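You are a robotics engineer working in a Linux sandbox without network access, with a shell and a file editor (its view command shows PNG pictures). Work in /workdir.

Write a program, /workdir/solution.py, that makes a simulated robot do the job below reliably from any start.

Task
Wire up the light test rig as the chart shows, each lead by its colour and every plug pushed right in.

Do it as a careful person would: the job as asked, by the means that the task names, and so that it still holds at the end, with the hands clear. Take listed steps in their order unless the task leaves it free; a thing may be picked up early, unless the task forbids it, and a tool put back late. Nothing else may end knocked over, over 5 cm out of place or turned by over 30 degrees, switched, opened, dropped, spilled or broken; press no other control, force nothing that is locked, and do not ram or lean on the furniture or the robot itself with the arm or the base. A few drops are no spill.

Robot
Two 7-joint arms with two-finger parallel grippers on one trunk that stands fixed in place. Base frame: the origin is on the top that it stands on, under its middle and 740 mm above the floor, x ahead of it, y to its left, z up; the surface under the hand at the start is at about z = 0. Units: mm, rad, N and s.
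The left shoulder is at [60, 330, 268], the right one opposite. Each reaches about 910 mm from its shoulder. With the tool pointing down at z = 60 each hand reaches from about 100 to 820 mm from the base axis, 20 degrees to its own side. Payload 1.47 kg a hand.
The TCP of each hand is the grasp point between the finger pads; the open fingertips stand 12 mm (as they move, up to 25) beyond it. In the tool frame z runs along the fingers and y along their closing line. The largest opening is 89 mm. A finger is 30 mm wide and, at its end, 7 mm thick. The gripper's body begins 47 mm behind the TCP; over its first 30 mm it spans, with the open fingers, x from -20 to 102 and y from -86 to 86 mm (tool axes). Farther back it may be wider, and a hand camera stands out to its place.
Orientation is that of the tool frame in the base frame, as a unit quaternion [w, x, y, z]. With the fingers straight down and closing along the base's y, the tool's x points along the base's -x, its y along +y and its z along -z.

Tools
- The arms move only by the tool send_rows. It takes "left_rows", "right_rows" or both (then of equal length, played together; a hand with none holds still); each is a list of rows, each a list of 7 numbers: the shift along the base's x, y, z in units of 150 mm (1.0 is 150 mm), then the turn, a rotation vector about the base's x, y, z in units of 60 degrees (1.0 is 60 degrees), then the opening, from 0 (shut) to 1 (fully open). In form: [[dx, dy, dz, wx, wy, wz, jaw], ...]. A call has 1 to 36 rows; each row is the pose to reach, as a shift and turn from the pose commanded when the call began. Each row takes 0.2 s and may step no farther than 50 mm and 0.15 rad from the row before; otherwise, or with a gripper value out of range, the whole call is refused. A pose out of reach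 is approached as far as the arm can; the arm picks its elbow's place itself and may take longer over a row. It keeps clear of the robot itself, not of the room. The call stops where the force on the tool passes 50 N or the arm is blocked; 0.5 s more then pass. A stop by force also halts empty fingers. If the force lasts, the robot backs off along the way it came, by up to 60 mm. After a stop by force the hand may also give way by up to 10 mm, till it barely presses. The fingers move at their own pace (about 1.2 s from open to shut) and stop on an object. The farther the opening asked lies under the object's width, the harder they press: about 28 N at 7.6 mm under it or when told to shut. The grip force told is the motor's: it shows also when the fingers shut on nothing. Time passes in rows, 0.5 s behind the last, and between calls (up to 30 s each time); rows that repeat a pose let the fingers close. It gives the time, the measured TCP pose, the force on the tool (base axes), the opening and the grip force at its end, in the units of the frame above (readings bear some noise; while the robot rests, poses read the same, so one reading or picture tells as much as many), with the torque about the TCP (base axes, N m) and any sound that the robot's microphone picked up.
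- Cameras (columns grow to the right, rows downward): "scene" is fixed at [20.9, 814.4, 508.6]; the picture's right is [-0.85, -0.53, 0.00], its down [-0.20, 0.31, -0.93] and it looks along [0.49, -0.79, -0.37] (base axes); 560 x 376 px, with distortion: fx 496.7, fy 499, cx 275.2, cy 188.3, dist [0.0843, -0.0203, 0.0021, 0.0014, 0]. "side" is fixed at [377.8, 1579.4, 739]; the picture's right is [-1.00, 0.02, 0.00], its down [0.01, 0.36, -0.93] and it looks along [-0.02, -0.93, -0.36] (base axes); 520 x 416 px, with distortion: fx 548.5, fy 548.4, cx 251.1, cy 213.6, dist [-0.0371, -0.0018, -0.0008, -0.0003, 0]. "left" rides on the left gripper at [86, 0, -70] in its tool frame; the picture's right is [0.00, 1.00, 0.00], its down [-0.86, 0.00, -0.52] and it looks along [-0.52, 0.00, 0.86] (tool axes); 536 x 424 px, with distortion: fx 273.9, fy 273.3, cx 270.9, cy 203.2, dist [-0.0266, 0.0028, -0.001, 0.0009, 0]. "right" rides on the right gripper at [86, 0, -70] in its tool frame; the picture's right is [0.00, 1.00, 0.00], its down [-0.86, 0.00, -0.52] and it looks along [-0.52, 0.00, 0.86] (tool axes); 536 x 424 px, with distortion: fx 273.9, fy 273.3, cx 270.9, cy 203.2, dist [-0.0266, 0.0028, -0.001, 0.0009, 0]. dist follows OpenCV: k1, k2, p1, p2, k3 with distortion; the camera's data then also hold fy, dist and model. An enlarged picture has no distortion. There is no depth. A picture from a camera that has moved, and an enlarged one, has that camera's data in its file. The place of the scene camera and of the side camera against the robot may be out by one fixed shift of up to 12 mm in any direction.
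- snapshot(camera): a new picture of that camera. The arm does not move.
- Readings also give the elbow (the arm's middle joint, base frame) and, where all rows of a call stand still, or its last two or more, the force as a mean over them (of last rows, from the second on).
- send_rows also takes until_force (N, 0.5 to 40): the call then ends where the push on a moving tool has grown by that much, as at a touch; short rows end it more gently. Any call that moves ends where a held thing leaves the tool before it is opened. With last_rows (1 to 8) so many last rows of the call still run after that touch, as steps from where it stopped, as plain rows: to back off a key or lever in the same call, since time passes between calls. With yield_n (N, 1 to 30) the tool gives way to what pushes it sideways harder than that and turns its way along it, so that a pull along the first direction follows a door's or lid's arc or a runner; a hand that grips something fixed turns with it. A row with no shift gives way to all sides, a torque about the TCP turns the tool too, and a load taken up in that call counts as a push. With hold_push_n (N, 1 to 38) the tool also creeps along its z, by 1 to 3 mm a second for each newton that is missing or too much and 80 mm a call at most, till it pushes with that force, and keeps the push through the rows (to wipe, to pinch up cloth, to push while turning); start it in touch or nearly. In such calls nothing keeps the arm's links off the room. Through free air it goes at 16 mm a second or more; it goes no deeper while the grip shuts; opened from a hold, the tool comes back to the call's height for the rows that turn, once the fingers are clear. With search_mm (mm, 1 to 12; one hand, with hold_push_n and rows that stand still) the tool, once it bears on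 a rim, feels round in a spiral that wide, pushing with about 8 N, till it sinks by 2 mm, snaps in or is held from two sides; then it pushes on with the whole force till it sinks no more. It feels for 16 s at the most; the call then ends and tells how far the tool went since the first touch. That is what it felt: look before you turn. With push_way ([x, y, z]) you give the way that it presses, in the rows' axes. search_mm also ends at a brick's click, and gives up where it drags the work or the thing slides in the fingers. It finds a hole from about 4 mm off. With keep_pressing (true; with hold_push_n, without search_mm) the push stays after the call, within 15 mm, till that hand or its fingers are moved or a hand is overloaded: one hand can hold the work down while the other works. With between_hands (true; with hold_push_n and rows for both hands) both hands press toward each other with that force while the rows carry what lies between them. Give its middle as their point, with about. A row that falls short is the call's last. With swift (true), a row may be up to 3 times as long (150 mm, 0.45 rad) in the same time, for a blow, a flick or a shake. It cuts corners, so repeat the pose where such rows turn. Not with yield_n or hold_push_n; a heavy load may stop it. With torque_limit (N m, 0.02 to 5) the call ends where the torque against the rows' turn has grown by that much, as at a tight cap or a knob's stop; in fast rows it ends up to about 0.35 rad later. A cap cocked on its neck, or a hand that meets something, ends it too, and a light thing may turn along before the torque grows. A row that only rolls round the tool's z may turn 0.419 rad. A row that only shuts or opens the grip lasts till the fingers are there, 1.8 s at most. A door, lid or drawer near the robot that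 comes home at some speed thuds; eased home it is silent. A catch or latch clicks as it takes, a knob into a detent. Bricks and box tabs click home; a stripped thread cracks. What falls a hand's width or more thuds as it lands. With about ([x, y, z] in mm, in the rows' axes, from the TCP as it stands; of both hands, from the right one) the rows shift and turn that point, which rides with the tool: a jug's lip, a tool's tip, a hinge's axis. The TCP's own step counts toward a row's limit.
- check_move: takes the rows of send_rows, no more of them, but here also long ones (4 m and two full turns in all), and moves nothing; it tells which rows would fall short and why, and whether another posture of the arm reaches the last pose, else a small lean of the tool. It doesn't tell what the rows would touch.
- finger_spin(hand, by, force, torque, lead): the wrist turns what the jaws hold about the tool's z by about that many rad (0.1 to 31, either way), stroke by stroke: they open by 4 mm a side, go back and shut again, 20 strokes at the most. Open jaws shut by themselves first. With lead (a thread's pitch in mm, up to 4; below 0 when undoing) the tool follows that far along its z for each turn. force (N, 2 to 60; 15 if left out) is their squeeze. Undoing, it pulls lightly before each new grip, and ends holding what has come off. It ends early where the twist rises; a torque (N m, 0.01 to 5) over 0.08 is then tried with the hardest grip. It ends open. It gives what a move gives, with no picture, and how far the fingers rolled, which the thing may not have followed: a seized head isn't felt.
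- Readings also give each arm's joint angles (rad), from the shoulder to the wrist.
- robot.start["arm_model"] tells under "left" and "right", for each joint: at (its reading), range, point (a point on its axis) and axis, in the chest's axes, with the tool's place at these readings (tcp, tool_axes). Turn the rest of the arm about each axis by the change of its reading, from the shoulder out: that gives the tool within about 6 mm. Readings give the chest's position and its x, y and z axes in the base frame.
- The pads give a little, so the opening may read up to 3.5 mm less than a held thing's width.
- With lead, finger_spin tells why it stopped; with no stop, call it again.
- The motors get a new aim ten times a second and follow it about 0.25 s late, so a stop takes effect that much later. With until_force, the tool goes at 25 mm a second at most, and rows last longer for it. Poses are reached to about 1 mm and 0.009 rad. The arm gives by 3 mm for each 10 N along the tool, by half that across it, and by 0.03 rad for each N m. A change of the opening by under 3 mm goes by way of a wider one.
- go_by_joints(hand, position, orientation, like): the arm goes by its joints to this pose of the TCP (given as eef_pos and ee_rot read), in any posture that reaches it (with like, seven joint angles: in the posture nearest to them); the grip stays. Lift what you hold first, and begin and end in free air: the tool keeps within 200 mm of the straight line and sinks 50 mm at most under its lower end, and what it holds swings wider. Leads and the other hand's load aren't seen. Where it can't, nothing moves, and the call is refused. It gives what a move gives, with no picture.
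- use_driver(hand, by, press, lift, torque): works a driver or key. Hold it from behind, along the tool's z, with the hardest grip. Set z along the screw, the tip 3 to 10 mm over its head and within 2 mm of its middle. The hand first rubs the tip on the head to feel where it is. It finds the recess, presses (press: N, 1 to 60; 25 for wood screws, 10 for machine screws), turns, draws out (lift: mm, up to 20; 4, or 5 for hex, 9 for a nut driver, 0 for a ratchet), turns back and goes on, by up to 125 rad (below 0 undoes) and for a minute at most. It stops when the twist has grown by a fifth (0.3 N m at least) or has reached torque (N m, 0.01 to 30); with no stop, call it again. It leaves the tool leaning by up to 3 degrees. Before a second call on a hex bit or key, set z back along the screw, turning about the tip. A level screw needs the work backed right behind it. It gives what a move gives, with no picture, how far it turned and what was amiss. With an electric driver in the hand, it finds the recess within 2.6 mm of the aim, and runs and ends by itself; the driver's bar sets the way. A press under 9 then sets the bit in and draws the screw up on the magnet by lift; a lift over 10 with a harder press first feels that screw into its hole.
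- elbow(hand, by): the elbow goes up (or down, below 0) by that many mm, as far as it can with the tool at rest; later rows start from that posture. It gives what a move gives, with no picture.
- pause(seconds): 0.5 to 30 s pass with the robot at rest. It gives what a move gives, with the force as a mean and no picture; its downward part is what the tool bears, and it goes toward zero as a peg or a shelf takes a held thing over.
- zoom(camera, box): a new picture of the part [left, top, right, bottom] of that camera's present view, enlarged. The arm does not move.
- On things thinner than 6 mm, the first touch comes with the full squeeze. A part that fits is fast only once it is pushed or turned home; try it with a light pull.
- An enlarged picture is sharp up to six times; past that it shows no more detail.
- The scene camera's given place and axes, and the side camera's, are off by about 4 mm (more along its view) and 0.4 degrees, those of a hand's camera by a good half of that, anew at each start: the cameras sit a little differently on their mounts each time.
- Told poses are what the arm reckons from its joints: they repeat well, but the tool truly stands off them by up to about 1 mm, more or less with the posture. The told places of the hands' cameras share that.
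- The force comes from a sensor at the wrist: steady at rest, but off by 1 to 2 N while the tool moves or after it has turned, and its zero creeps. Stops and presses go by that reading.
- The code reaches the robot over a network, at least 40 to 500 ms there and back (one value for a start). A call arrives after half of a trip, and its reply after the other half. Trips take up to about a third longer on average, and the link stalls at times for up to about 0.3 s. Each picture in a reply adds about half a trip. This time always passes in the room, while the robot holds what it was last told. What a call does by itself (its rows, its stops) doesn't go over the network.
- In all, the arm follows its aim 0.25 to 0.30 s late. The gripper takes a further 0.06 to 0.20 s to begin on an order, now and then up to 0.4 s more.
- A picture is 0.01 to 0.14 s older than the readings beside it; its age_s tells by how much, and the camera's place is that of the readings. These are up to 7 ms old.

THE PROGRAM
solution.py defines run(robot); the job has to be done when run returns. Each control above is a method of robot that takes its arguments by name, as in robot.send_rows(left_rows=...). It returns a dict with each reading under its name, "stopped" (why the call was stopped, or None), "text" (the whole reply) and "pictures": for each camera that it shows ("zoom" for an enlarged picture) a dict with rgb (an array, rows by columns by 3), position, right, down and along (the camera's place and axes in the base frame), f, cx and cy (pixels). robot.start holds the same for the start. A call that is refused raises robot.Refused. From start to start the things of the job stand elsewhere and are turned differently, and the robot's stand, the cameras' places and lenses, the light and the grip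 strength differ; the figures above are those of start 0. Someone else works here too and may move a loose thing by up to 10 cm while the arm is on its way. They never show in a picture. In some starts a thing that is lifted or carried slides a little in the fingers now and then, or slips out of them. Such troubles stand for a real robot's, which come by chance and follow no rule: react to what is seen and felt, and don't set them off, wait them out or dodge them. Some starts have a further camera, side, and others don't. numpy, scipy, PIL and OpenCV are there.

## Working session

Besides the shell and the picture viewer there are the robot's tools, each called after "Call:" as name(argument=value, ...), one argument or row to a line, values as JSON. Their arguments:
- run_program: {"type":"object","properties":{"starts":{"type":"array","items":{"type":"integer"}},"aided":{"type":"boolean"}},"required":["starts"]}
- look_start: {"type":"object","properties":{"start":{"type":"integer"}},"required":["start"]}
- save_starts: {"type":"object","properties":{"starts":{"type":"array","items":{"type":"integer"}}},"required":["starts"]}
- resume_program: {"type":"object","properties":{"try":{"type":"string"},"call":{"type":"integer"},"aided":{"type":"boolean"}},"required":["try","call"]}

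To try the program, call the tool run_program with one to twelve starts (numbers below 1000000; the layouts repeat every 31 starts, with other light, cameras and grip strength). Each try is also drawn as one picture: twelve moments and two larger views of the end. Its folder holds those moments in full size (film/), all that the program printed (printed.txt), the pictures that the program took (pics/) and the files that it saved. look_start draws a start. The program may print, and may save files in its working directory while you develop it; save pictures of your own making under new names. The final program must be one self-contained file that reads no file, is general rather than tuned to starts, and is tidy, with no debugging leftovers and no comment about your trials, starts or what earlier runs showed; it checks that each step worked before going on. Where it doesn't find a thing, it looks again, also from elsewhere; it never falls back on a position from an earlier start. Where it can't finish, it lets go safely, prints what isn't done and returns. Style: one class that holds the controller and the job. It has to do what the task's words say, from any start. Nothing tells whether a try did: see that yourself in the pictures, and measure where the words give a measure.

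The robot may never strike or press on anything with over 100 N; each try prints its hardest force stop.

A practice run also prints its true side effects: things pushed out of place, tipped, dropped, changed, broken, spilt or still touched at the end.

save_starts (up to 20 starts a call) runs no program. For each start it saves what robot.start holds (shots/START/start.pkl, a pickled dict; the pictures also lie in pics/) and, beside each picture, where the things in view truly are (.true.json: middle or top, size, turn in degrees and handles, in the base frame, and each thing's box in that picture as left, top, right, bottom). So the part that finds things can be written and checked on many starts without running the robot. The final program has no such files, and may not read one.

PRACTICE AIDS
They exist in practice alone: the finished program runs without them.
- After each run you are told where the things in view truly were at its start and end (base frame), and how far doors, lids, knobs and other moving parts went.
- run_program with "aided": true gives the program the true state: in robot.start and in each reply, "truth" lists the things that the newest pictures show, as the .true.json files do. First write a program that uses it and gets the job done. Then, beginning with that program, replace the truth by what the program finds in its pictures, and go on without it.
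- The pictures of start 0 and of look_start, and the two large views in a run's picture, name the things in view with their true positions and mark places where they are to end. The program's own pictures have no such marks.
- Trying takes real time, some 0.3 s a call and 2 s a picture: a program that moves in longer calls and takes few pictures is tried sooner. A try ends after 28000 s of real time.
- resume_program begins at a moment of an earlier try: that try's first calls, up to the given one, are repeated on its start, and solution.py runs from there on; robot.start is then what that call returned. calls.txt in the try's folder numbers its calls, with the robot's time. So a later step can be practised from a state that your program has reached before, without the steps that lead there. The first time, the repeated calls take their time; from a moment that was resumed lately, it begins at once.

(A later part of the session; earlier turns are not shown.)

```bash
cd /workdir; head -8 runs/010_start0/log.txt | cut -c1-250; head -8 runs/010_start8/log.txt | cut -c1-250; head -60 runs/010_start5/log.txt | cut -c1-330; grep -v "SETBACK no safe way for the right" runs/010_start1/log.txt | cut -c1-260 | sed -n '18,400p'
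```

```text
#1 t=2.1 (2) left park<let_go n=7 [290.4 270.4 570.7 8.3 -17.8 -0.2] F[0.4 0.6 0.5] w88.8 g0.0 
#2 t=4.2 (3) right park<let_go n=6 [289.9 -269.5 570.4 -7.9 -17.9 -0.08] F[0.4 1.1 -0.8] w88.8 g0.0 
#3 t=8.9 (7) left calibrate n=15 [289.7 270.4 570.0 8.1 -39.7 -0.12] F[-0.20 0.6 0.00] w88.8 g0.1 
#4 snapshot left snapshot<calibrate 
   * lens left [-0.4 -0.3 -4.4] 0.73
#5 t=10.9 (10) left calibrate n=4 [289.8 270.1 569.8 8.0 -18.1 -0.11] F[0.4 0.4 0.10] w88.8 g0.0 
   * SETBACK no safe way for the right arm
   * SETBACK no safe way for the right arm
#1 t=2.4 (2) left park<let_go n=9 [290.6 269.6 569.7 7.8 -17.5 -0.08] F[0.10 0.3 -0.20] w88.9 g0.0 
#2 t=4.4 (4) right park<let_go n=7 [289.6 -270.7 570.5 -8.0 -17.7 0.15] F[0.00 -0.20 0.10] w88.9 g0.0 
#3 t=7.6 (6) left calibrate n=4 [290.1 269.9 569.4 8.1 -40.1 0.01] F[0.10 -0.6 -0.10] w88.9 g0.2 
#4 snapshot left snapshot<calibrate 
   * lens left [-0.6 1.2 0.6] 0.75
#5 t=9.2 (9) left calibrate n=4 [289.9 269.5 570.1 7.9 -18.0 0.20] F[0.20 -0.10 0.00] w88.9 g0.0 
   * SETBACK no safe way for the right arm
   * SETBACK no safe way for the right arm
#1 t=2.4 (2) right park<let_go n=9 [289.8 -270.4 570.2 -8.0 -17.7 0.15] F[-0.10 -0.4 1.3] w88.8 g0.1 
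#2 t=4.3 (3) left park<let_go n=6 [289.9 270.0 570.3 8.2 -17.8 -0.3] F[0.4 -1.3 0.4] w88.8 g0.1 
#3 t=8.9 (7) left calibrate n=15 [289.5 269.9 569.9 8.3 -39.6 -0.05] F[1.7 -1.5 1.6] w88.8 g0.0 
#4 snapshot left snapshot<calibrate 
   * lens left [-2.3 1.0 2.4] 0.70
#5 t=10.8 (9) left calibrate n=4 [290.6 270.6 569.7 8.0 -17.9 0.2] F[0.8 -1.0 1.0] w88.8 g0.0 
#6 t=13.9 (12) right calibrate n=4 [290.1 -269.7 569.8 -7.9 -39.7 -0.05] F[-0.20 0.4 1.3] w88.8 g0.0 
#7 snapshot right snapshot<calibrate 
   * lens right [0.5 -0.6 -4.7] 0.68
#8 t=15.7 (14) right calibrate n=4 [289.3 -270.5 569.7 -7.8 -18.0 -0.3] F[0.10 0.3 0.8] w88.8 g0.1 
#9 snapshot left snapshot<find_face 
#10 snapshot right snapshot<find_face 
   * face [351.0 1.5 0.00] 0.25
#11 t=18.6 (18) left find_sockets n=9 [250.7 161.1 230.1 0.3 11.9 -0.04] F[-0.3 0.8 -0.4] w88.8 g0.1 
#12 snapshot left snapshot<find_sockets 
#13 t=21.4 (21) left find_sockets n=9 [290.2 269.7 570.0 8.1 -17.9 0.00] F[0.20 -0.9 1.0] w88.8 g0.1 
#14 t=22.6 (22) right find_sockets n=8 [285.1 -257.2 517.1 -6.7 -13.9 -0.9] F[-0.10 0.10 0.5] w88.8 g0.0 ['stops so far: 1', 'stopped in row 3 (right hand): the arm was blocked (forearm on something outside); the commanded pose is now the measured one']
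   * SETBACK stopped in row 3 (right hand): the arm was blocked (forearm on something outside); the commanded pose is now the measured one
#15 t=23.8 (23) right park<let_go n=2 [290.1 -269.9 570.4 -7.8 -18.0 0.04] F[0.00 0.10 0.7] w88.8 g0.0 ['stops so far: 1']
#16 t=25.2 (24) right raise_elbow<park<let_go n=0 [289.7 -270.3 570.5 -7.8 -18.0 0.04] F[0.00 0.4 0.7] w88.8 g0.1 ['stops so far: 1']
#17 snapshot left snapshot<find_face 
#18 snapshot right snapshot<find_face 
   * face [351.0 1.5 0.00] 0.25
#19 t=28.0 (27) left find_sockets n=9 [250.6 161.6 229.9 0.2 12.1 -0.02] F[-0.3 0.7 -0.3] w88.8 g0.0 ['stops so far: 1']
#20 snapshot left snapshot<find_sockets 
#21 t=30.7 (31) left find_sockets n=9 [290.0 269.8 569.8 8.3 -17.8 -0.10] F[0.9 -0.8 1.2] w88.8 g0.1 ['stops so far: 1']
#22 t=32.8 (32) right find_sockets n=8 [283.3 -253.0 505.7 -6.3 -12.8 -0.7] F[-0.20 -0.10 0.6] w88.8 g0.0 ['stops so far: 2', 'stopped in row 4 (right hand): the arm was blocked (forearm on something outside); the commanded pose is now the measured one']
   * SETBACK stopped in row 4 (right hand): the arm was blocked (forearm on something outside); the commanded pose is now the measured one
#23 t=33.9 (33) right park<let_go n=2 [290.0 -269.8 570.6 -8.1 -17.7 0.4] F[-0.20 0.3 0.4] w88.8 g0.1 ['stops so far: 2']
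#24 snapshot left snapshot<find_face 
#25 snapshot right snapshot<find_face 
   * face [351.0 1.5 0.00] 0.25
#26 t=36.7 (37) left find_sockets n=9 [250.3 161.1 229.6 0.8 12.1 0.03] F[-0.6 0.7 -1.0] w88.8 g0.1 ['stops so far: 2']
#27 snapshot left snapshot<find_sockets 
#28 t=39.6 (40) left find_sockets n=9 [290.5 269.6 569.0 8.1 -18.1 -0.10] F[1.0 -1.0 0.5] w88.8 g0.0 ['stops so far: 2']
#29 t=41.0 (41) right find_sockets n=8 [279.1 -242.6 488.2 -4.8 -11.4 -1.6] F[-0.4 0.10 0.4] w88.8 g0.1 ['hardest press of base, trunk or arm so far: 89 N', 'stops so far: 3', 'stopped in row 4 (right hand): the arm was blocked (forearm on something outside); the commanded pose is now the measured one']
   * SETBACK stopped in row 4 (right hand): the arm was blocked (forearm on something outside); the commanded pose is now the measured one
#30 t=42.0 (42) right park<let_go n=2 [290.8 -270.8 570.6 -8.3 -17.9 0.3] F[-0.10 -0.20 0.5] w88.8 g0.1 ['hardest press of base, trunk or arm so far: 89 N', 'stops so far: 3']
#31 snapshot left snapshot<find_face 
#32 snapshot right snapshot<find_face 
   * face [351.0 1.5 0.00] 0.25
#33 t=45.0 (46) left find_sockets n=9 [250.5 160.9 228.9 0.6 11.8 0.3] F[-0.6 0.9 -0.6] w88.8 g0.0 ['hardest press of base, trunk or arm so far: 89 N', 'stops so far: 3']
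#34 snapshot left snapshot<find_sockets 
#35 t=47.7 (49) left find_sockets n=9 [289.9 269.8 569.4 8.3 -17.9 -0.2] F[1.2 -0.4 0.8] w88.8 g0.2 ['hardest press of base, trunk or arm so far: 89 N', 'stops so far: 3']
#36 t=49.8 (50) right find_sockets n=8 [282.3 -250.7 497.1 -6.4 -12.1 -0.7] F[0.00 -0.10 0.6] w88.8 g0.1 ['hardest press of base, trunk or arm so far: 89 N', 'stops so far: 4', 'stopped in row 4 (right hand): the arm was blocked (forearm on something outside); the commanded pose is now the measured one']
   * SETBACK stopped in row 4 (right hand): the arm was blocked (forearm on something outside); the commanded pose is now the measured one
#37 t=50.9 (51) right park<let_go n=2 [290.1 -269.7 570.6 -7.9 -17.8 0.16] F[-0.20 0.3 1.1] w88.8 g0.0 ['hardest press of base, trunk or arm so far: 89 N', 'stops so far: 4']
#38 snapshot left snapshot<find_face 
#39 snapshot right snapshot<find_face 
   * face [351.0 1.5 0.00] 0.25
#40 t=53.7 (55) left find_sockets n=9 [250.0 161.2 229.1 0.7 11.5 0.05] F[-0.8 0.9 -0.5] w88.8 g0.1 ['hardest press of base, trunk or arm so far: 89 N', 'stops so far: 4']
#41 snapshot left snapshot<find_sockets 
#42 t=56.4 (58) left find_sockets n=9 [289.5 269.4 569.8 8.2 -17.8 -0.3] F[0.9 -1.3 1.0] w88.8 g0.1 ['hardest press of base, trunk or arm so far: 89 N', 'stops so far: 4']
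#43 t=57.8 (59) right find_sockets n=8 [281.5 -250.4 488.5 -6.0 -11.4 -0.8] F[0.00 0.00 0.5] w88.8 g0.1 ['hardest press of base, trunk or arm so far: 89 N', 'stops so far: 5', 'stopped in row 4 (right hand): the arm was blocked (forearm on something outside); the commanded pose is now the measured one']
   * SETBACK stopped in row 4 (right hand): the arm was blocked (forearm on something outside); the commanded pose is now the measured one
#44 t=58.8 (60) right park<let_go n=2 [289.9 -270.0 570.3 -7.9 -17.8 0.04] F[-0.4 -0.4 1.3] w88.8 g0.1 ['hardest press of base, trunk or arm so far: 89 N', 'stops so far: 5']
#45 snapshot left snapshot<find_face 
#46 snapshot right snapshot<find_face 
   * face [351.0 1.5 0.00] 0.25
#47 t=61.7 (63) left find_sockets n=9 [250.9 160.8 229.5 0.2 11.7 0.09] F[-0.4 0.6 0.10] w88.8 g0.0 ['hardest press of base, trunk or arm so far: 89 N', 'stops so far: 5']
#15 snapshot right snapshot<find_sockets 
#16 t=27.6 (27) right find_sockets n=9 [290.1 -270.6 570.5 -8.0 -17.8 0.14] F[0.6 0.10 -1.3] w88.8 g0.1 
   * sockets ([454.0 311.9 40.5] 0.87) ([453.9 251.5 40.5] 0.90) ([454.3 160.7 40.5] 0.92) ([454.1 100.2 40.5] 0.91) ([454.4 39.7 40.5] 0.69) ([455.2 -58.0 40.5] 0.86) ([455.1 -118.7 40.5] 0.86) ([455.4 -179.2 40.5] 0.76) ([455.5 -290.4 40.5] 0.78) ([455.7 -35
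#17 t=30.6 (30) left read_chart n=12 [333.8 161.4 400.3 0.4 44.8 0.3] F[0.3 0.20 -0.4] w88.8 g0.1 
#18 zoom left read_chart 
   * chart (red None red yellow black yellow None blue blue black)
#19 t=33.8 (33) left read_chart n=12 [290.2 270.0 570.3 7.9 -17.6 -0.05] F[-0.10 -0.5 -0.10] w88.8 g0.1 
#20 zoom left survey_bench 
#21 zoom right survey_bench 
   * bench (yellow [356.0 128.0] -115.00 1.39) (yellow [392.0 111.0] -115.00 1.38) (red [246.0 -115.0] 70.00 1.38) (red [209.0 -101.5] 70.00 1.37) (blue [343.0 -100.5] 55.00 1.37) (blue [376.5 -121.5] 55.00 1.36) (black [339.0 58.0] -75.00 1.13) (black [303.0 
   * plan right yellow [392.0 111.0 6.9] [394.5 117.6 9.7 -115.0 1.0 10.0] 4 46.65
#22 t=38.8 (40) right hover<pick n=15 [379.5 126.4 108.1 -114.9 1.1 10.1] F[0.20 0.5 0.3] w25.2 g0.0 
#23 zoom right hover<pick [('yellow plug', [359.0, 126.0, 7.0], -25.0, 90), ('yellow plug', [395.0, 109.0, 7.0], -24.0, 90)]
   * hover (yellow [357.5 125.0] -115.00 1.38) (yellow [393.0 107.0] -115.00 1.38)
   * refine yellow [393.0 107.0 6.9] -115.00 1.38 [0.8 1.6 -0.3 -0.05] 0.53
#24 t=40.4 (42) right lower_onto<pick n=3 [393.0 116.7 26.8 -114.8 1.0 10.0] F[-0.4 0.3 0.20] w25.2 g0.0 
#25 t=42.0 (43) right lower_onto<pick n=5 [395.8 114.9 9.5 -114.8 1.0 10.0] F[-0.20 0.10 0.00] w25.2 g0.1 
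#26 t=43.0 (44) right set_opening<pick n=1 [395.8 114.9 9.4 -114.8 1.0 10.0] F[0.00 0.20 -0.10] w17.2 g0.0 
#27 t=44.5 (45) right pick n=4 [396.1 115.1 8.2 -114.8 1.0 10.0] F[0.4 -0.20 0.3] w17.2 g0.0 ["stopped in row 4 (right hand): the force on the tool changed by as much as was asked; the commanded pose now lies on the row's line, as far along as t"]
#28 t=46.1 (47) right set_opening<shut<pick n=1 [396.1 115.1 8.3 -114.8 1.0 10.0] F[0.20 -0.4 0.5] w13.6 g28.2 
#29 t=50.3 (55) right  n=18 [410.2 135.1 73.5 -0.12 0.9 -0.3] F[0.5 -0.20 -0.5] w13.6 g27.6 
#30 zoom right see_socket<insert [('yellow plug', [416.0, 136.0, 72.0], 91.0, 90)]
   * socket 4 [454.1 100.2 40.5] [453.4 100.3 43.7] 0.60
#31 zoom right see_hold<check_hold<insert [('yellow plug', [416.0, 136.0, 73.0], 91.0, 90)]
   * hold [-6.6 0.00 1.6] [0.2 1.0 -1.0 -2.0] 0.67
#32 t=51.8 (61) right insert n=2 [416.5 99.3 59.4 0.00 -1.0 -0.11] F[0.10 -0.20 -0.4] w13.6 g27.8 
#33 t=52.9 (63) right settle<insert n=2 [420.9 99.1 44.2 0.00 -1.0 -0.2] F[0.5 -0.10 -0.7] w13.6 g28.3 
#34 t=56.6 (72) right push<insert n=4 [434.9 99.9 45.2 0.6 -3.4 -1.0] F[-0.8 -0.4 -0.6] w13.6 g28.1 ['heard: snap', 'stopped in row 4 (right hand): it sank and bears again, or is held from two sides; the commanded pose is now the measured one']
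   * pushed True 11.14 [14.1 0.7 0.7 0.4 -2.4 -0.7]
#35 t=57.6 (74) right set_opening n=1 [435.0 100.0 45.2 0.7 -3.3 -1.0] F[0.6 -0.20 -0.6] w25.6 g0.1 
#36 t=58.8 (75) right secure n=3 [421.2 100.4 83.0 0.6 6.2 0.08] F[0.6 -0.3 -0.4] w25.6 g0.1 
#37 zoom right see_gap<secure [('yellow plug', [440.0, 100.0, 43.0], 77.0, 87)]
   * gap 4 [-0.07 -0.04 0.4 -0.7 -0.01 0.00] 0.77
#38 t=62.7 (79) right park<let_go n=15 [290.6 -270.6 569.6 -8.2 -17.9 0.5] F[0.3 -0.3 -0.20] w25.6 g0.1 
#39 t=63.8 (80) right raise_elbow<park<let_go n=0 [290.1 -270.0 569.7 -8.1 -18.0 0.10] F[0.10 0.3 -0.4] w25.6 g0.1 
#40 t=65.6 (81) right set_opening<park<let_go n=1 [290.1 -270.0 569.7 -8.0 -18.0 0.12] F[0.20 0.10 -0.3] w88.4 g0.2 
#41 zoom left survey_bench 
#42 zoom right survey_bench 
   * bench (red [208.0 -102.0] 70.00 1.38) (red [246.0 -115.0] 70.00 1.37) (yellow [395.5 61.0] -20.00 1.37) (blue [376.0 -122.5] 55.00 1.36) (blue [342.0 -100.0] 55.00 1.35) (black [303.5 46.0] -70.00 1.11) (black [341.5 56.0] -80.00 1.02) (black [448.5 -34.5
   * plan right yellow [395.5 61.0 6.9] [388.9 63.4 7.5 -20.0 6.0 0.00] 6 12.11
#43 t=69.9 (86) right hover<pick n=14 [379.5 66.7 107.8 -19.8 5.9 -0.01] F[0.7 -0.20 -0.20] w25.6 g0.0 
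#44 zoom right hover<pick [('yellow plug', [397.0, 60.0, 8.0], -73.0, 85)]
   * hover (yellow [398.9 57.5] -25.00 1.35) (black [344.9 45.5] -95.00 0.78)
   * refine yellow [398.9 57.5 6.9] -25.00 1.35 [-0.7 1.7 -0.5 2.9] 0.54
#45 t=71.4 (89) right lower_onto<pick n=3 [390.1 62.8 25.3 -21.9 6.2 0.14] F[0.4 -0.4 -0.3] w25.6 g0.1 
#46 t=73.0 (90) right lower_onto<pick n=5 [391.2 61.9 7.3 -21.8 6.1 0.2] F[0.00 0.00 0.8] w25.6 g0.1 
#47 t=74.4 (91) right set_opening<shut<pick n=1 [391.2 61.9 7.3 -21.9 6.1 0.3] F[0.10 0.20 0.5] w13.6 g27.6 
#48 t=76.2 (95) right  n=6 [410.5 -22.2 73.1 0.2 6.4 0.10] F[0.10 0.5 0.00] w13.6 g27.9 
#49 zoom right see_socket<insert [('yellow plug', [417.0, -22.0, 74.0], -56.0, 85)]
   * socket 6 [455.2 -58.0 40.5] [452.7 -59.8 43.8] 0.57
#50 zoom right see_hold<check_hold<insert [('yellow plug', [417.0, -22.0, 74.0], -56.0, 85)]
   * hold [-7.1 0.00 1.2] [1.2 -0.03 -0.5 3.5] 0.74
#51 t=77.9 (100) right insert n=3 [413.4 -60.1 57.2 0.6 9.6 0.18] F[0.20 0.5 -0.20] w13.6 g28.4 
#52 t=79.0 (102) right settle<insert n=2 [419.0 -60.3 42.8 0.6 9.6 0.18] F[0.20 0.20 0.3] w13.6 g27.5 
#53 t=83.3 (109) right push<insert n=4 [434.1 -60.1 42.3 0.6 7.3 -0.6] F[-1.3 0.3 0.20] w13.6 g27.5 ['heard: snap', 'stopped in row 4 (right hand): it sank and bears again, or is held from two sides; the commanded pose is now the measured one']
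   * pushed True 12.39 [15.4 -0.14 -0.3 0.4 -2.3 -0.7]
#54 t=84.3 (110) right set_opening n=1 [434.1 -60.1 42.3 0.6 7.3 -0.6] F[0.10 0.20 0.00] w25.2 g0.1 
#55 t=85.6 (111) right secure n=3 [420.5 -60.7 83.9 0.13 6.0 0.2] F[0.20 0.20 -0.20] w25.2 g0.1 
#56 zoom right see_gap<secure [('yellow plug', [440.0, -60.0, 43.0], -66.0, 87)]
   * gap 6 [0.11 0.3 0.4 -0.6 -0.01 0.00] 0.76
#57 t=89.2 (115) right park<let_go n=13 [290.4 -270.4 570.8 -7.9 -17.9 0.5] F[0.4 -0.10 -0.3] w25.2 g0.0 
#58 t=91.0 (116) right set_opening<park<let_go n=1 [290.0 -270.1 569.9 -8.0 -17.7 -0.09] F[0.3 0.3 0.10] w88.8 g0.0 
#59 zoom left survey_bench 
#60 zoom right survey_bench 
   * bench (red [245.0 -115.5] 70.00 1.38) (red [208.0 -100.5] 70.00 1.38) (blue [343.0 -99.5] 55.00 1.36) (blue [375.0 -123.5] 55.00 1.34) (black [300.0 56.5] -70.00 0.78) (black [340.0 56.5] -75.00 0.75) (black [304.0 37.0] -75.00 0.72) (black [445.0 -44.0] 
   * plan left blue [375.0 -123.5 6.9] [370.9 -129.3 7.5 55.0 6.0 0.00] 8 16.42
#61 t=97.2 (125) left hover<pick n=15 [365.1 -138.1 107.2 54.9 6.2 0.4] F[-0.3 -0.3 0.00] w25.2 g0.1 
#62 zoom left hover<pick [('blue plug', [378.0, -122.0, 7.0], -35.0, 90)]
   * hover (blue [376.9 -121.8] 55.00 1.36) (blue [342.9 -99.3] 55.00 1.35) (black [363.9 -143.3] -150.00 0.57) (black [338.4 -114.3] -140.00 0.55)
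   * refine blue [376.9 -121.8 6.9] 55.00 1.36 [-1.3 -0.2 0.01 0.5] 0.53
#63 t=98.7 (128) left lower_onto<pick n=3 [371.3 -130.1 25.3 55.2 6.1 0.04] F[-0.10 0.3 -0.20] w25.2 g0.0 
#64 t=100.3 (129) left lower_onto<pick n=5 [372.5 -128.3 7.0 55.2 5.9 -0.01] F[0.10 0.00 0.5] w25.2 g0.1 
#65 t=101.5 (131) left set_opening<shut<pick n=1 [372.3 -128.2 7.1 55.2 6.0 -0.06] F[0.20 -0.10 0.10] w14.0 g28.1 
#66 t=104.1 (136) left  n=10 [406.2 -144.2 72.8 0.12 6.1 0.11] F[0.4 -0.4 -0.3] w14.0 g27.7 
#67 zoom left see_socket<insert [('blue plug', [415.0, -144.0, 72.0], -86.0, 90)]
   * socket 8 [455.4 -179.2 40.5] [453.6 -180.0 43.1] 0.40
#68 zoom left see_hold<check_hold<insert [('blue plug', [415.0, -144.0, 73.0], -85.0, 90)]
   * hold [-7.0 0.00 0.9] [0.6 0.4 -0.5 -1.7] 0.64
#69 t=105.8 (141) left insert n=3 [410.5 -180.5 57.2 0.2 4.5 0.2] F[-0.10 0.10 -0.3] w14.0 g27.5 
#70 t=106.8 (143) left settle<insert n=2 [415.8 -181.1 43.2 0.3 4.5 0.10] F[0.4 -0.10 -0.10] w14.0 g28.1 
#71 t=107.7 (144) left settle<insert n=1 [414.9 -180.1 42.6 0.2 4.5 0.11] F[0.6 -0.20 0.20] w14.0 g27.7 
#72 t=111.7 (154) left push<insert n=4 [431.9 -180.3 43.7 0.05 2.8 2.2] F[-1.3 2.1 -5.3] w14.0 g28.1 ['hardest press of base, trunk or arm so far: 56 N', 'stops so far: 1', 'stopped in row 4 (left hand): the arm was blocked (forearm on something outside); the 
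   * pushed False 13.41 [16.4 0.2 1.0 -0.20 -1.6 2.1]
#73 t=113.4 (157) left set_opening n=1 [431.9 -180.2 43.6 0.05 2.8 2.2] F[0.3 -0.10 0.00] w25.6 g0.0 ['hardest press of base, trunk or arm so far: 56 N', 'stops so far: 1']
#74 t=114.6 (158) left secure n=3 [420.6 -179.5 82.6 0.02 5.8 0.3] F[0.20 0.10 -0.3] w25.6 g0.0 ['hardest press of base, trunk or arm so far: 56 N', 'stops so far: 1']
#75 zoom left see_gap<secure [('blue plug', [440.0, -180.0, 42.0], -101.0, 89)]
   * gap 8 [-0.15 0.3 1.1 2.3 -0.01 -0.00] 0.62
#76 t=115.8 (160) left lower_onto<secure n=1 [427.7 -180.0 57.6 0.02 5.7 0.3] F[0.4 -0.10 -0.10] w25.6 g0.1 ['hardest press of base, trunk or arm so far: 56 N', 'stops so far: 1']
#77 t=117.5 (162) left lower_onto<secure n=5 [428.7 -179.9 39.9 0.02 5.7 0.3] F[0.4 0.4 0.00] w25.6 g0.0 ['hardest press of base, trunk or arm so far: 56 N', 'stops so far: 1']
#78 t=118.9 (164) left set_opening<shut<secure n=1 [428.7 -180.1 40.0 0.02 5.7 0.3] F[0.10 -0.20 0.10] w14.0 g27.9 ['hardest press of base, trunk or arm so far: 56 N', 'stops so far: 1']
#79 t=126.0 (179) left push<secure n=4 [431.7 -180.1 40.5 -0.18 4.0 1.5] F[-0.20 -0.6 0.00] w14.0 g27.9 ['heard: snap', 'hardest press of base, trunk or arm so far: 56 N', 'stops so far: 1', 'stopped in row 4 (left hand): it sank and bears again, or is held fr
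#80 t=127.0 (181) left set_opening<secure n=1 [431.7 -180.1 40.5 -0.18 4.0 1.5] F[-0.10 0.10 0.20] w25.2 g0.0 ['hardest press of base, trunk or arm so far: 56 N', 'stops so far: 1']
#81 t=128.0 (182) left secure n=2 [430.3 -180.9 61.1 -0.18 4.0 1.5] F[-0.10 -0.20 -0.20] w25.2 g0.1 ['hardest press of base, trunk or arm so far: 56 N', 'stops so far: 1']
#82 t=129.0 (183) left secure n=2 [421.0 -179.8 83.1 0.3 5.8 -0.02] F[-0.10 -0.4 0.4] w25.2 g0.1 ['hardest press of base, trunk or arm so far: 56 N', 'stops so far: 1']
#83 zoom left see_gap<secure [('blue plug', [443.0, -180.0, 42.0], -104.0, 89)]
   * gap 8 [-0.8 0.4 1.1 -0.2 -0.01 0.00] 0.61
#84 t=133.4 (188) left park<let_go n=17 [289.6 269.7 570.6 7.9 -17.6 -0.05] F[-0.6 -0.5 0.00] w25.2 g0.1 ['hardest press of base, trunk or arm so far: 56 N', 'stops so far: 1']
#85 t=135.0 (190) left set_opening<park<let_go n=1 [290.7 270.1 570.0 7.9 -18.1 -0.02] F[-0.10 -0.4 0.00] w88.8 g0.2 ['hardest press of base, trunk or arm so far: 56 N', 'stops so far: 1']
#86 zoom left survey_bench 
#87 zoom right survey_bench 
   * bench (red [245.0 -115.5] 70.00 1.38) (red [208.0 -100.5] 70.00 1.38) (blue [340.0 -99.0] 55.00 1.36) (black [300.0 56.5] -70.00 0.77) (black [340.0 56.5] -75.00 0.77) (black [304.0 37.0] -75.00 0.67) (black [445.0 -44.0] -110.00 0.59) (yellow [412.5 91.0
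   * plan left blue [340.0 -99.0 6.9] [335.9 -104.8 7.5 55.0 6.0 0.00] 9 16.67
#88 t=139.9 (196) left hover<pick n=14 [329.8 -113.1 106.9 54.9 6.0 0.11] F[-0.20 0.00 -0.20] w24.8 g0.0 ['hardest press of base, trunk or arm so far: 56 N', 'stops so far: 1']
#89 zoom left hover<pick [('blue plug', [344.0, -98.0, 7.0], -36.0, 90)]
   * hover (blue [341.4 -97.3] 55.00 1.34)
   * refine blue [341.4 -97.3 6.9] 55.00 1.34 [-0.00 -0.6 0.2 -0.8] 0.54
   * SETBACK no safe way for the left arm
#90 t=143.6 (200) left park<let_go n=14 [291.1 270.5 569.6 8.0 -17.9 -0.02] F[-0.4 0.20 -0.3] w24.8 g0.1 ['hardest press of base, trunk or arm so far: 56 N', 'stops so far: 1']
#91 t=145.2 (202) left set_opening<park<let_go n=1 [290.1 270.2 570.0 8.0 -18.0 0.10] F[0.10 0.3 -0.10] w88.8 g0.1 ['hardest press of base, trunk or arm so far: 56 N', 'stops so far: 1']
#92 zoom left survey_bench 
#93 zoom right survey_bench 
   * bench (red [207.5 -101.5] 70.00 1.39) (red [245.0 -115.5] 70.00 1.38) (blue [340.0 -99.0] 55.00 1.36) (black [300.0 56.5] -70.00 0.79) (black [340.0 56.5] -75.00 0.78) (black [305.5 38.5] -75.00 0.70) (black [445.0 -44.0] -115.00 0.59) (yellow [294.0 -12.
   * plan left blue [340.0 -99.0 6.9] [335.9 -104.8 7.5 55.0 6.0 0.00] 9 17.13
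#94 t=150.2 (211) left hover<pick n=14 [329.3 -112.9 106.7 55.1 5.9 0.15] F[-0.20 -0.20 0.00] w24.8 g0.0 ['hardest press of base, trunk or arm so far: 56 N', 'stops so far: 1']
#95 zoom left hover<pick [('blue plug', [344.0, -98.0, 7.0], -36.0, 90)]
   * hover (blue [342.4 -96.3] 55.00 1.36) (black [336.4 -111.8] 55.00 0.56)
   * refine blue [342.4 -96.3 6.9] 55.00 1.36 [-0.8 -1.5 -0.2 -0.5] 0.53
#96 t=151.8 (213) left lower_onto<pick n=3 [337.0 -104.5 25.5 54.7 5.8 0.07] F[-0.3 0.20 0.20] w24.8 g0.1 ['hardest press of base, trunk or arm so far: 56 N', 'stops so far: 1']
#97 t=153.4 (215) left lower_onto<pick n=5 [337.8 -103.4 7.7 54.7 5.7 0.13] F[-0.3 -0.10 -0.20] w24.8 g0.1 ['hardest press of base, trunk or arm so far: 56 N', 'stops so far: 1']
#98 t=154.8 (216) left set_opening<shut<pick n=1 [337.8 -103.5 7.8 54.7 5.7 0.02] F[0.00 -0.20 0.10] w13.6 g28.1 ['hardest press of base, trunk or arm so far: 56 N', 'stops so far: 1']
#99 t=157.5 (221) left  n=10 [406.0 -254.9 73.6 0.2 5.7 0.3] F[-0.10 -0.3 -0.4] w13.6 g28.0 ['hardest press of base, trunk or arm so far: 56 N', 'stops so far: 1']
#100 zoom left see_socket<insert [('blue plug', [414.0, -255.0, 72.0], -90.0, 90)]
   * socket 9 [455.5 -290.4 40.5] [453.6 -289.8 42.8] 0.43
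#101 zoom left see_hold<check_hold<insert [('blue plug', [414.0, -255.0, 72.0], -90.0, 90)]
   * hold [-6.6 0.00 1.6] [-0.2 0.4 -0.17 -1.5] 0.68
#102 t=159.0 (226) left insert n=2 [411.7 -289.8 58.8 0.4 4.1 0.6] F[0.00 0.4 0.00] w13.6 g28.0 ['hardest press of base, trunk or arm so far: 56 N', 'stops so far: 1']
#103 t=160.1 (228) left settle<insert n=2 [415.4 -290.5 44.5 0.2 4.1 0.6] F[0.20 -0.3 -0.4] w13.6 g27.5 ['hardest press of base, trunk or arm so far: 56 N', 'stops so far: 1']
#104 t=169.9 (246) left push<insert n=4 [435.3 -289.8 44.7 -0.2 2.0 -1.0] F[-1.4 0.6 0.00] w13.6 g28.4 ['heard: snap', 'hardest press of base, trunk or arm so far: 56 N', 'stops so far: 1', 'stopped in row 4 (left hand): it sank and bears again, or is held fro
   * pushed True 16.16 [19.2 0.7 0.7 -0.5 -2.2 -1.4]
#105 t=171.1 (248) left set_opening n=1 [435.3 -289.8 44.5 -0.2 2.0 -1.0] F[0.3 -0.10 -0.10] w25.6 g0.1 ['hardest press of base, trunk or arm so far: 56 N', 'stops so far: 1']
#106 t=172.3 (249) left secure n=3 [421.8 -289.7 81.9 0.5 6.0 0.4] F[0.00 -0.5 -0.3] w25.6 g0.0 ['hardest press of base, trunk or arm so far: 56 N', 'stops so far: 1']
#107 zoom left see_gap<secure [('blue plug', [443.0, -290.0, 42.0], -94.0, 89)]
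   * gap 9 [0.15 0.11 1.1 -0.5 0.00 -0.01] 0.64
#108 t=176.8 (254) left park<let_go n=18 [290.5 270.3 569.7 7.7 -18.0 -0.5] F[0.10 0.3 -0.10] w25.6 g0.1 ['hardest press of base, trunk or arm so far: 56 N', 'stops so far: 1']
#109 t=177.9 (255) left raise_elbow<park<let_go n=0 [290.4 269.5 569.9 7.8 -18.1 -0.15] F[0.3 -0.10 -0.20] w25.6 g0.0 ['hardest press of base, trunk or arm so far: 56 N', 'stops so far: 1']
#110 t=179.5 (256) left set_opening<park<let_go n=1 [290.3 269.5 569.9 7.8 -18.1 -0.15] F[0.20 -0.20 -0.10] w88.8 g0.1 ['hardest press of base, trunk or arm so far: 56 N', 'stops so far: 1']
#111 zoom left survey_bench 
#112 zoom right survey_bench 
   * bench (red [245.0 -115.5] 70.00 1.39) (red [207.5 -100.5] 70.00 1.38) (black [300.0 56.5] -70.00 0.85) (black [340.0 56.5] -75.00 0.77) (black [305.5 38.5] -70.00 0.69) (black [445.0 -44.0] -110.00 0.59) (yellow [292.5 -11.5] -65.00 0.57) (black [434.0 -1
   * plan left red [245.0 -115.5 6.9] [242.6 -122.1 7.5 70.0 6.0 0.00] 3 22.50
#113 t=186.6 (265) left hover<pick n=16 [239.7 -131.4 107.2 70.2 6.1 0.07] F[0.10 -0.4 0.5] w24.8 g0.0 ['hardest press of base, trunk or arm so far: 56 N', 'stops so far: 1']
#114 zoom left hover<pick [('red plug', [248.0, -116.0, 7.0], -21.0, 90)]
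   * hover (red [208.6 -100.1] 70.00 1.38) (red [246.6 -113.1] 70.00 1.37)
   * refine red [246.6 -113.1 6.9] 70.00 1.37 [-0.5 -1.2 0.12 -0.6] 0.49
#115 t=188.1 (267) left lower_onto<pick n=3 [242.9 -122.8 25.0 69.6 6.0 0.17] F[0.3 -0.20 0.10] w24.8 g0.1 ['hardest press of base, trunk or arm so far: 56 N', 'stops so far: 1']
#116 t=189.7 (269) left lower_onto<pick n=5 [243.3 -121.0 7.2 69.6 6.0 0.17] F[-0.4 -0.10 0.4] w24.8 g0.0 ['hardest press of base, trunk or arm so far: 56 N', 'stops so far: 1']
#117 t=190.9 (271) left set_opening<shut<pick n=1 [243.5 -121.0 7.2 69.6 6.0 0.17] F[-0.4 -0.5 -0.3] w14.0 g28.2 ['hardest press of base, trunk or arm so far: 56 N', 'stops so far: 1']
#118 t=193.9 (278) left  n=12 [409.0 124.0 72.6 0.2 6.1 -0.13] F[-0.4 -0.20 -0.6] w14.0 g28.0 ['hardest press of base, trunk or arm so far: 56 N', 'stops so far: 1']
#119 zoom left see_socket<insert [('red plug', [415.0, 124.0, 72.0], -83.0, 90)]
   * socket 3 [454.3 160.7 40.5] [452.8 160.7 43.7] 0.54
#120 zoom left see_hold<check_hold<insert [('red plug', [415.0, 124.0, 73.0], -82.0, 90)]
   * hold [-7.1 -0.00 1.1] [-0.09 0.3 -0.05 -2.0] 0.66
#121 t=195.5 (285) left insert n=2 [414.0 159.7 59.5 0.2 4.0 -0.12] F[-0.6 -0.3 0.10] w14.0 g27.2 ['hardest press of base, trunk or arm so far: 56 N', 'stops so far: 1']
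#122 t=196.5 (287) left settle<insert n=2 [419.2 160.4 44.1 0.2 3.9 -0.12] F[-0.6 -0.4 -0.10] w14.0 g28.0 ['hardest press of base, trunk or arm so far: 56 N', 'stops so far: 1']
#123 t=200.4 (296) left push<insert n=4 [435.2 160.0 43.6 -0.4 1.4 -0.6] F[-2.1 -0.6 0.7] w14.0 g27.7 ['heard: snap', 'hardest press of base, trunk or arm so far: 56 N', 'stops so far: 1', 'stopped in row 4 (left hand): it sank and bears again, or is held from
   * pushed True 12.93 [15.9 -0.2 -0.7 -0.6 -2.6 -0.4]
#124 t=201.4 (298) left set_opening n=1 [435.2 160.0 43.6 -0.4 1.4 -0.6] F[-0.3 0.00 -0.3] w25.6 g0.1 ['hardest press of base, trunk or arm so far: 56 N', 'stops so far: 1']
#125 t=202.6 (299) left secure n=3 [420.1 160.7 83.2 0.11 5.8 -0.12] F[-0.20 -0.4 -0.4] w25.6 g0.0 ['hardest press of base, trunk or arm so far: 56 N', 'stops so far: 1']
#126 zoom left see_gap<secure [('red plug', [440.0, 160.0, 43.0], -137.0, 87)]
   * gap 3 [0.04 -0.3 0.7 -0.7 -0.02 -0.00] 0.74
#127 t=206.2 (303) left park<let_go n=12 [289.9 270.2 570.7 8.1 -18.1 0.02] F[-0.20 -0.4 0.10] w25.6 g0.0 ['hardest press of base, trunk or arm so far: 56 N', 'stops so far: 1']
#128 t=207.8 (304) left set_opening<park<let_go n=1 [289.8 270.4 570.3 8.1 -18.2 0.14] F[0.00 -0.20 -0.20] w88.8 g0.0 ['hardest press of base, trunk or arm so far: 56 N', 'stops so far: 1']
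#129 zoom left survey_bench 
#130 zoom right survey_bench 
   * bench (red [169.5 -65.0] -135.00 1.37) (black [314.5 34.5] -150.00 0.84) (black [338.5 45.0] 30.00 0.76) (black [301.0 58.0] -70.00 0.74) (black [444.5 -44.0] -115.00 0.61) (yellow [283.5 2.0] 135.00 0.61) (black [431.5 161.5] -140.00 0.61) (yellow [301.5
   * clear right red [169.5 -65.0 6.9] [203.8 -31.3 4.5 45.5 0.00 0.00] 48
#131 t=213.3 (312) right pinch_cable<clear n=13 [203.3 -32.1 104.9 45.4 0.06 -0.15] F[0.10 0.00 -0.10] w19.6 g0.0 ['hardest press of base, trunk or arm so far: 56 N', 'stops so far: 1']
#132 zoom right pinch_cable<clear 
#133 t=214.6 (314) right lower_onto<pinch_cable<clear n=3 [204.9 -31.9 22.7 45.4 0.06 -0.15] F[0.4 0.00 -0.3] w19.6 g0.1 ['hardest press of base, trunk or arm so far: 56 N', 'stops so far: 1']
#134 t=216.6 (316) right lower_onto<pinch_cable<clear n=5 [205.1 -32.3 5.6 45.4 0.2 -0.09] F[-0.20 0.00 1.0] w19.6 g0.0 ['hardest press of base, trunk or arm so far: 56 N', 'stops so far: 1', "stopped in row 5 (right hand): the force on the tool changed by as 
#135 t=218.0 (319) right set_opening<shut<pinch_cable n=1 [205.1 -32.3 5.5 45.4 0.2 -0.09] F[-0.10 0.00 0.4] w3.2 g28.2 ['hardest press of base, trunk or arm so far: 56 N', 'stops so far: 1']
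#136 t=225.9 (337) right lay_down<clear n=36 [247.4 -23.1 103.4 138.4 0.11 0.04] F[0.10 0.4 0.9] w3.2 g27.7 ['hardest press of base, trunk or arm so far: 56 N', 'stops so far: 1']
#137 t=228.5 (344) right lay_down<clear n=10 [239.6 -31.0 12.7 91.5 0.2 0.08] F[-0.3 -0.10 0.8] w3.2 g27.8 ['hardest press of base, trunk or arm so far: 56 N', 'stops so far: 1']
#138 t=229.7 (347) right set_opening<lay_down<clear n=1 [239.6 -31.4 12.4 91.5 0.08 0.08] F[-0.9 -0.10 0.6] w25.2 g0.0 ['hardest press of base, trunk or arm so far: 56 N', 'stops so far: 1']
```

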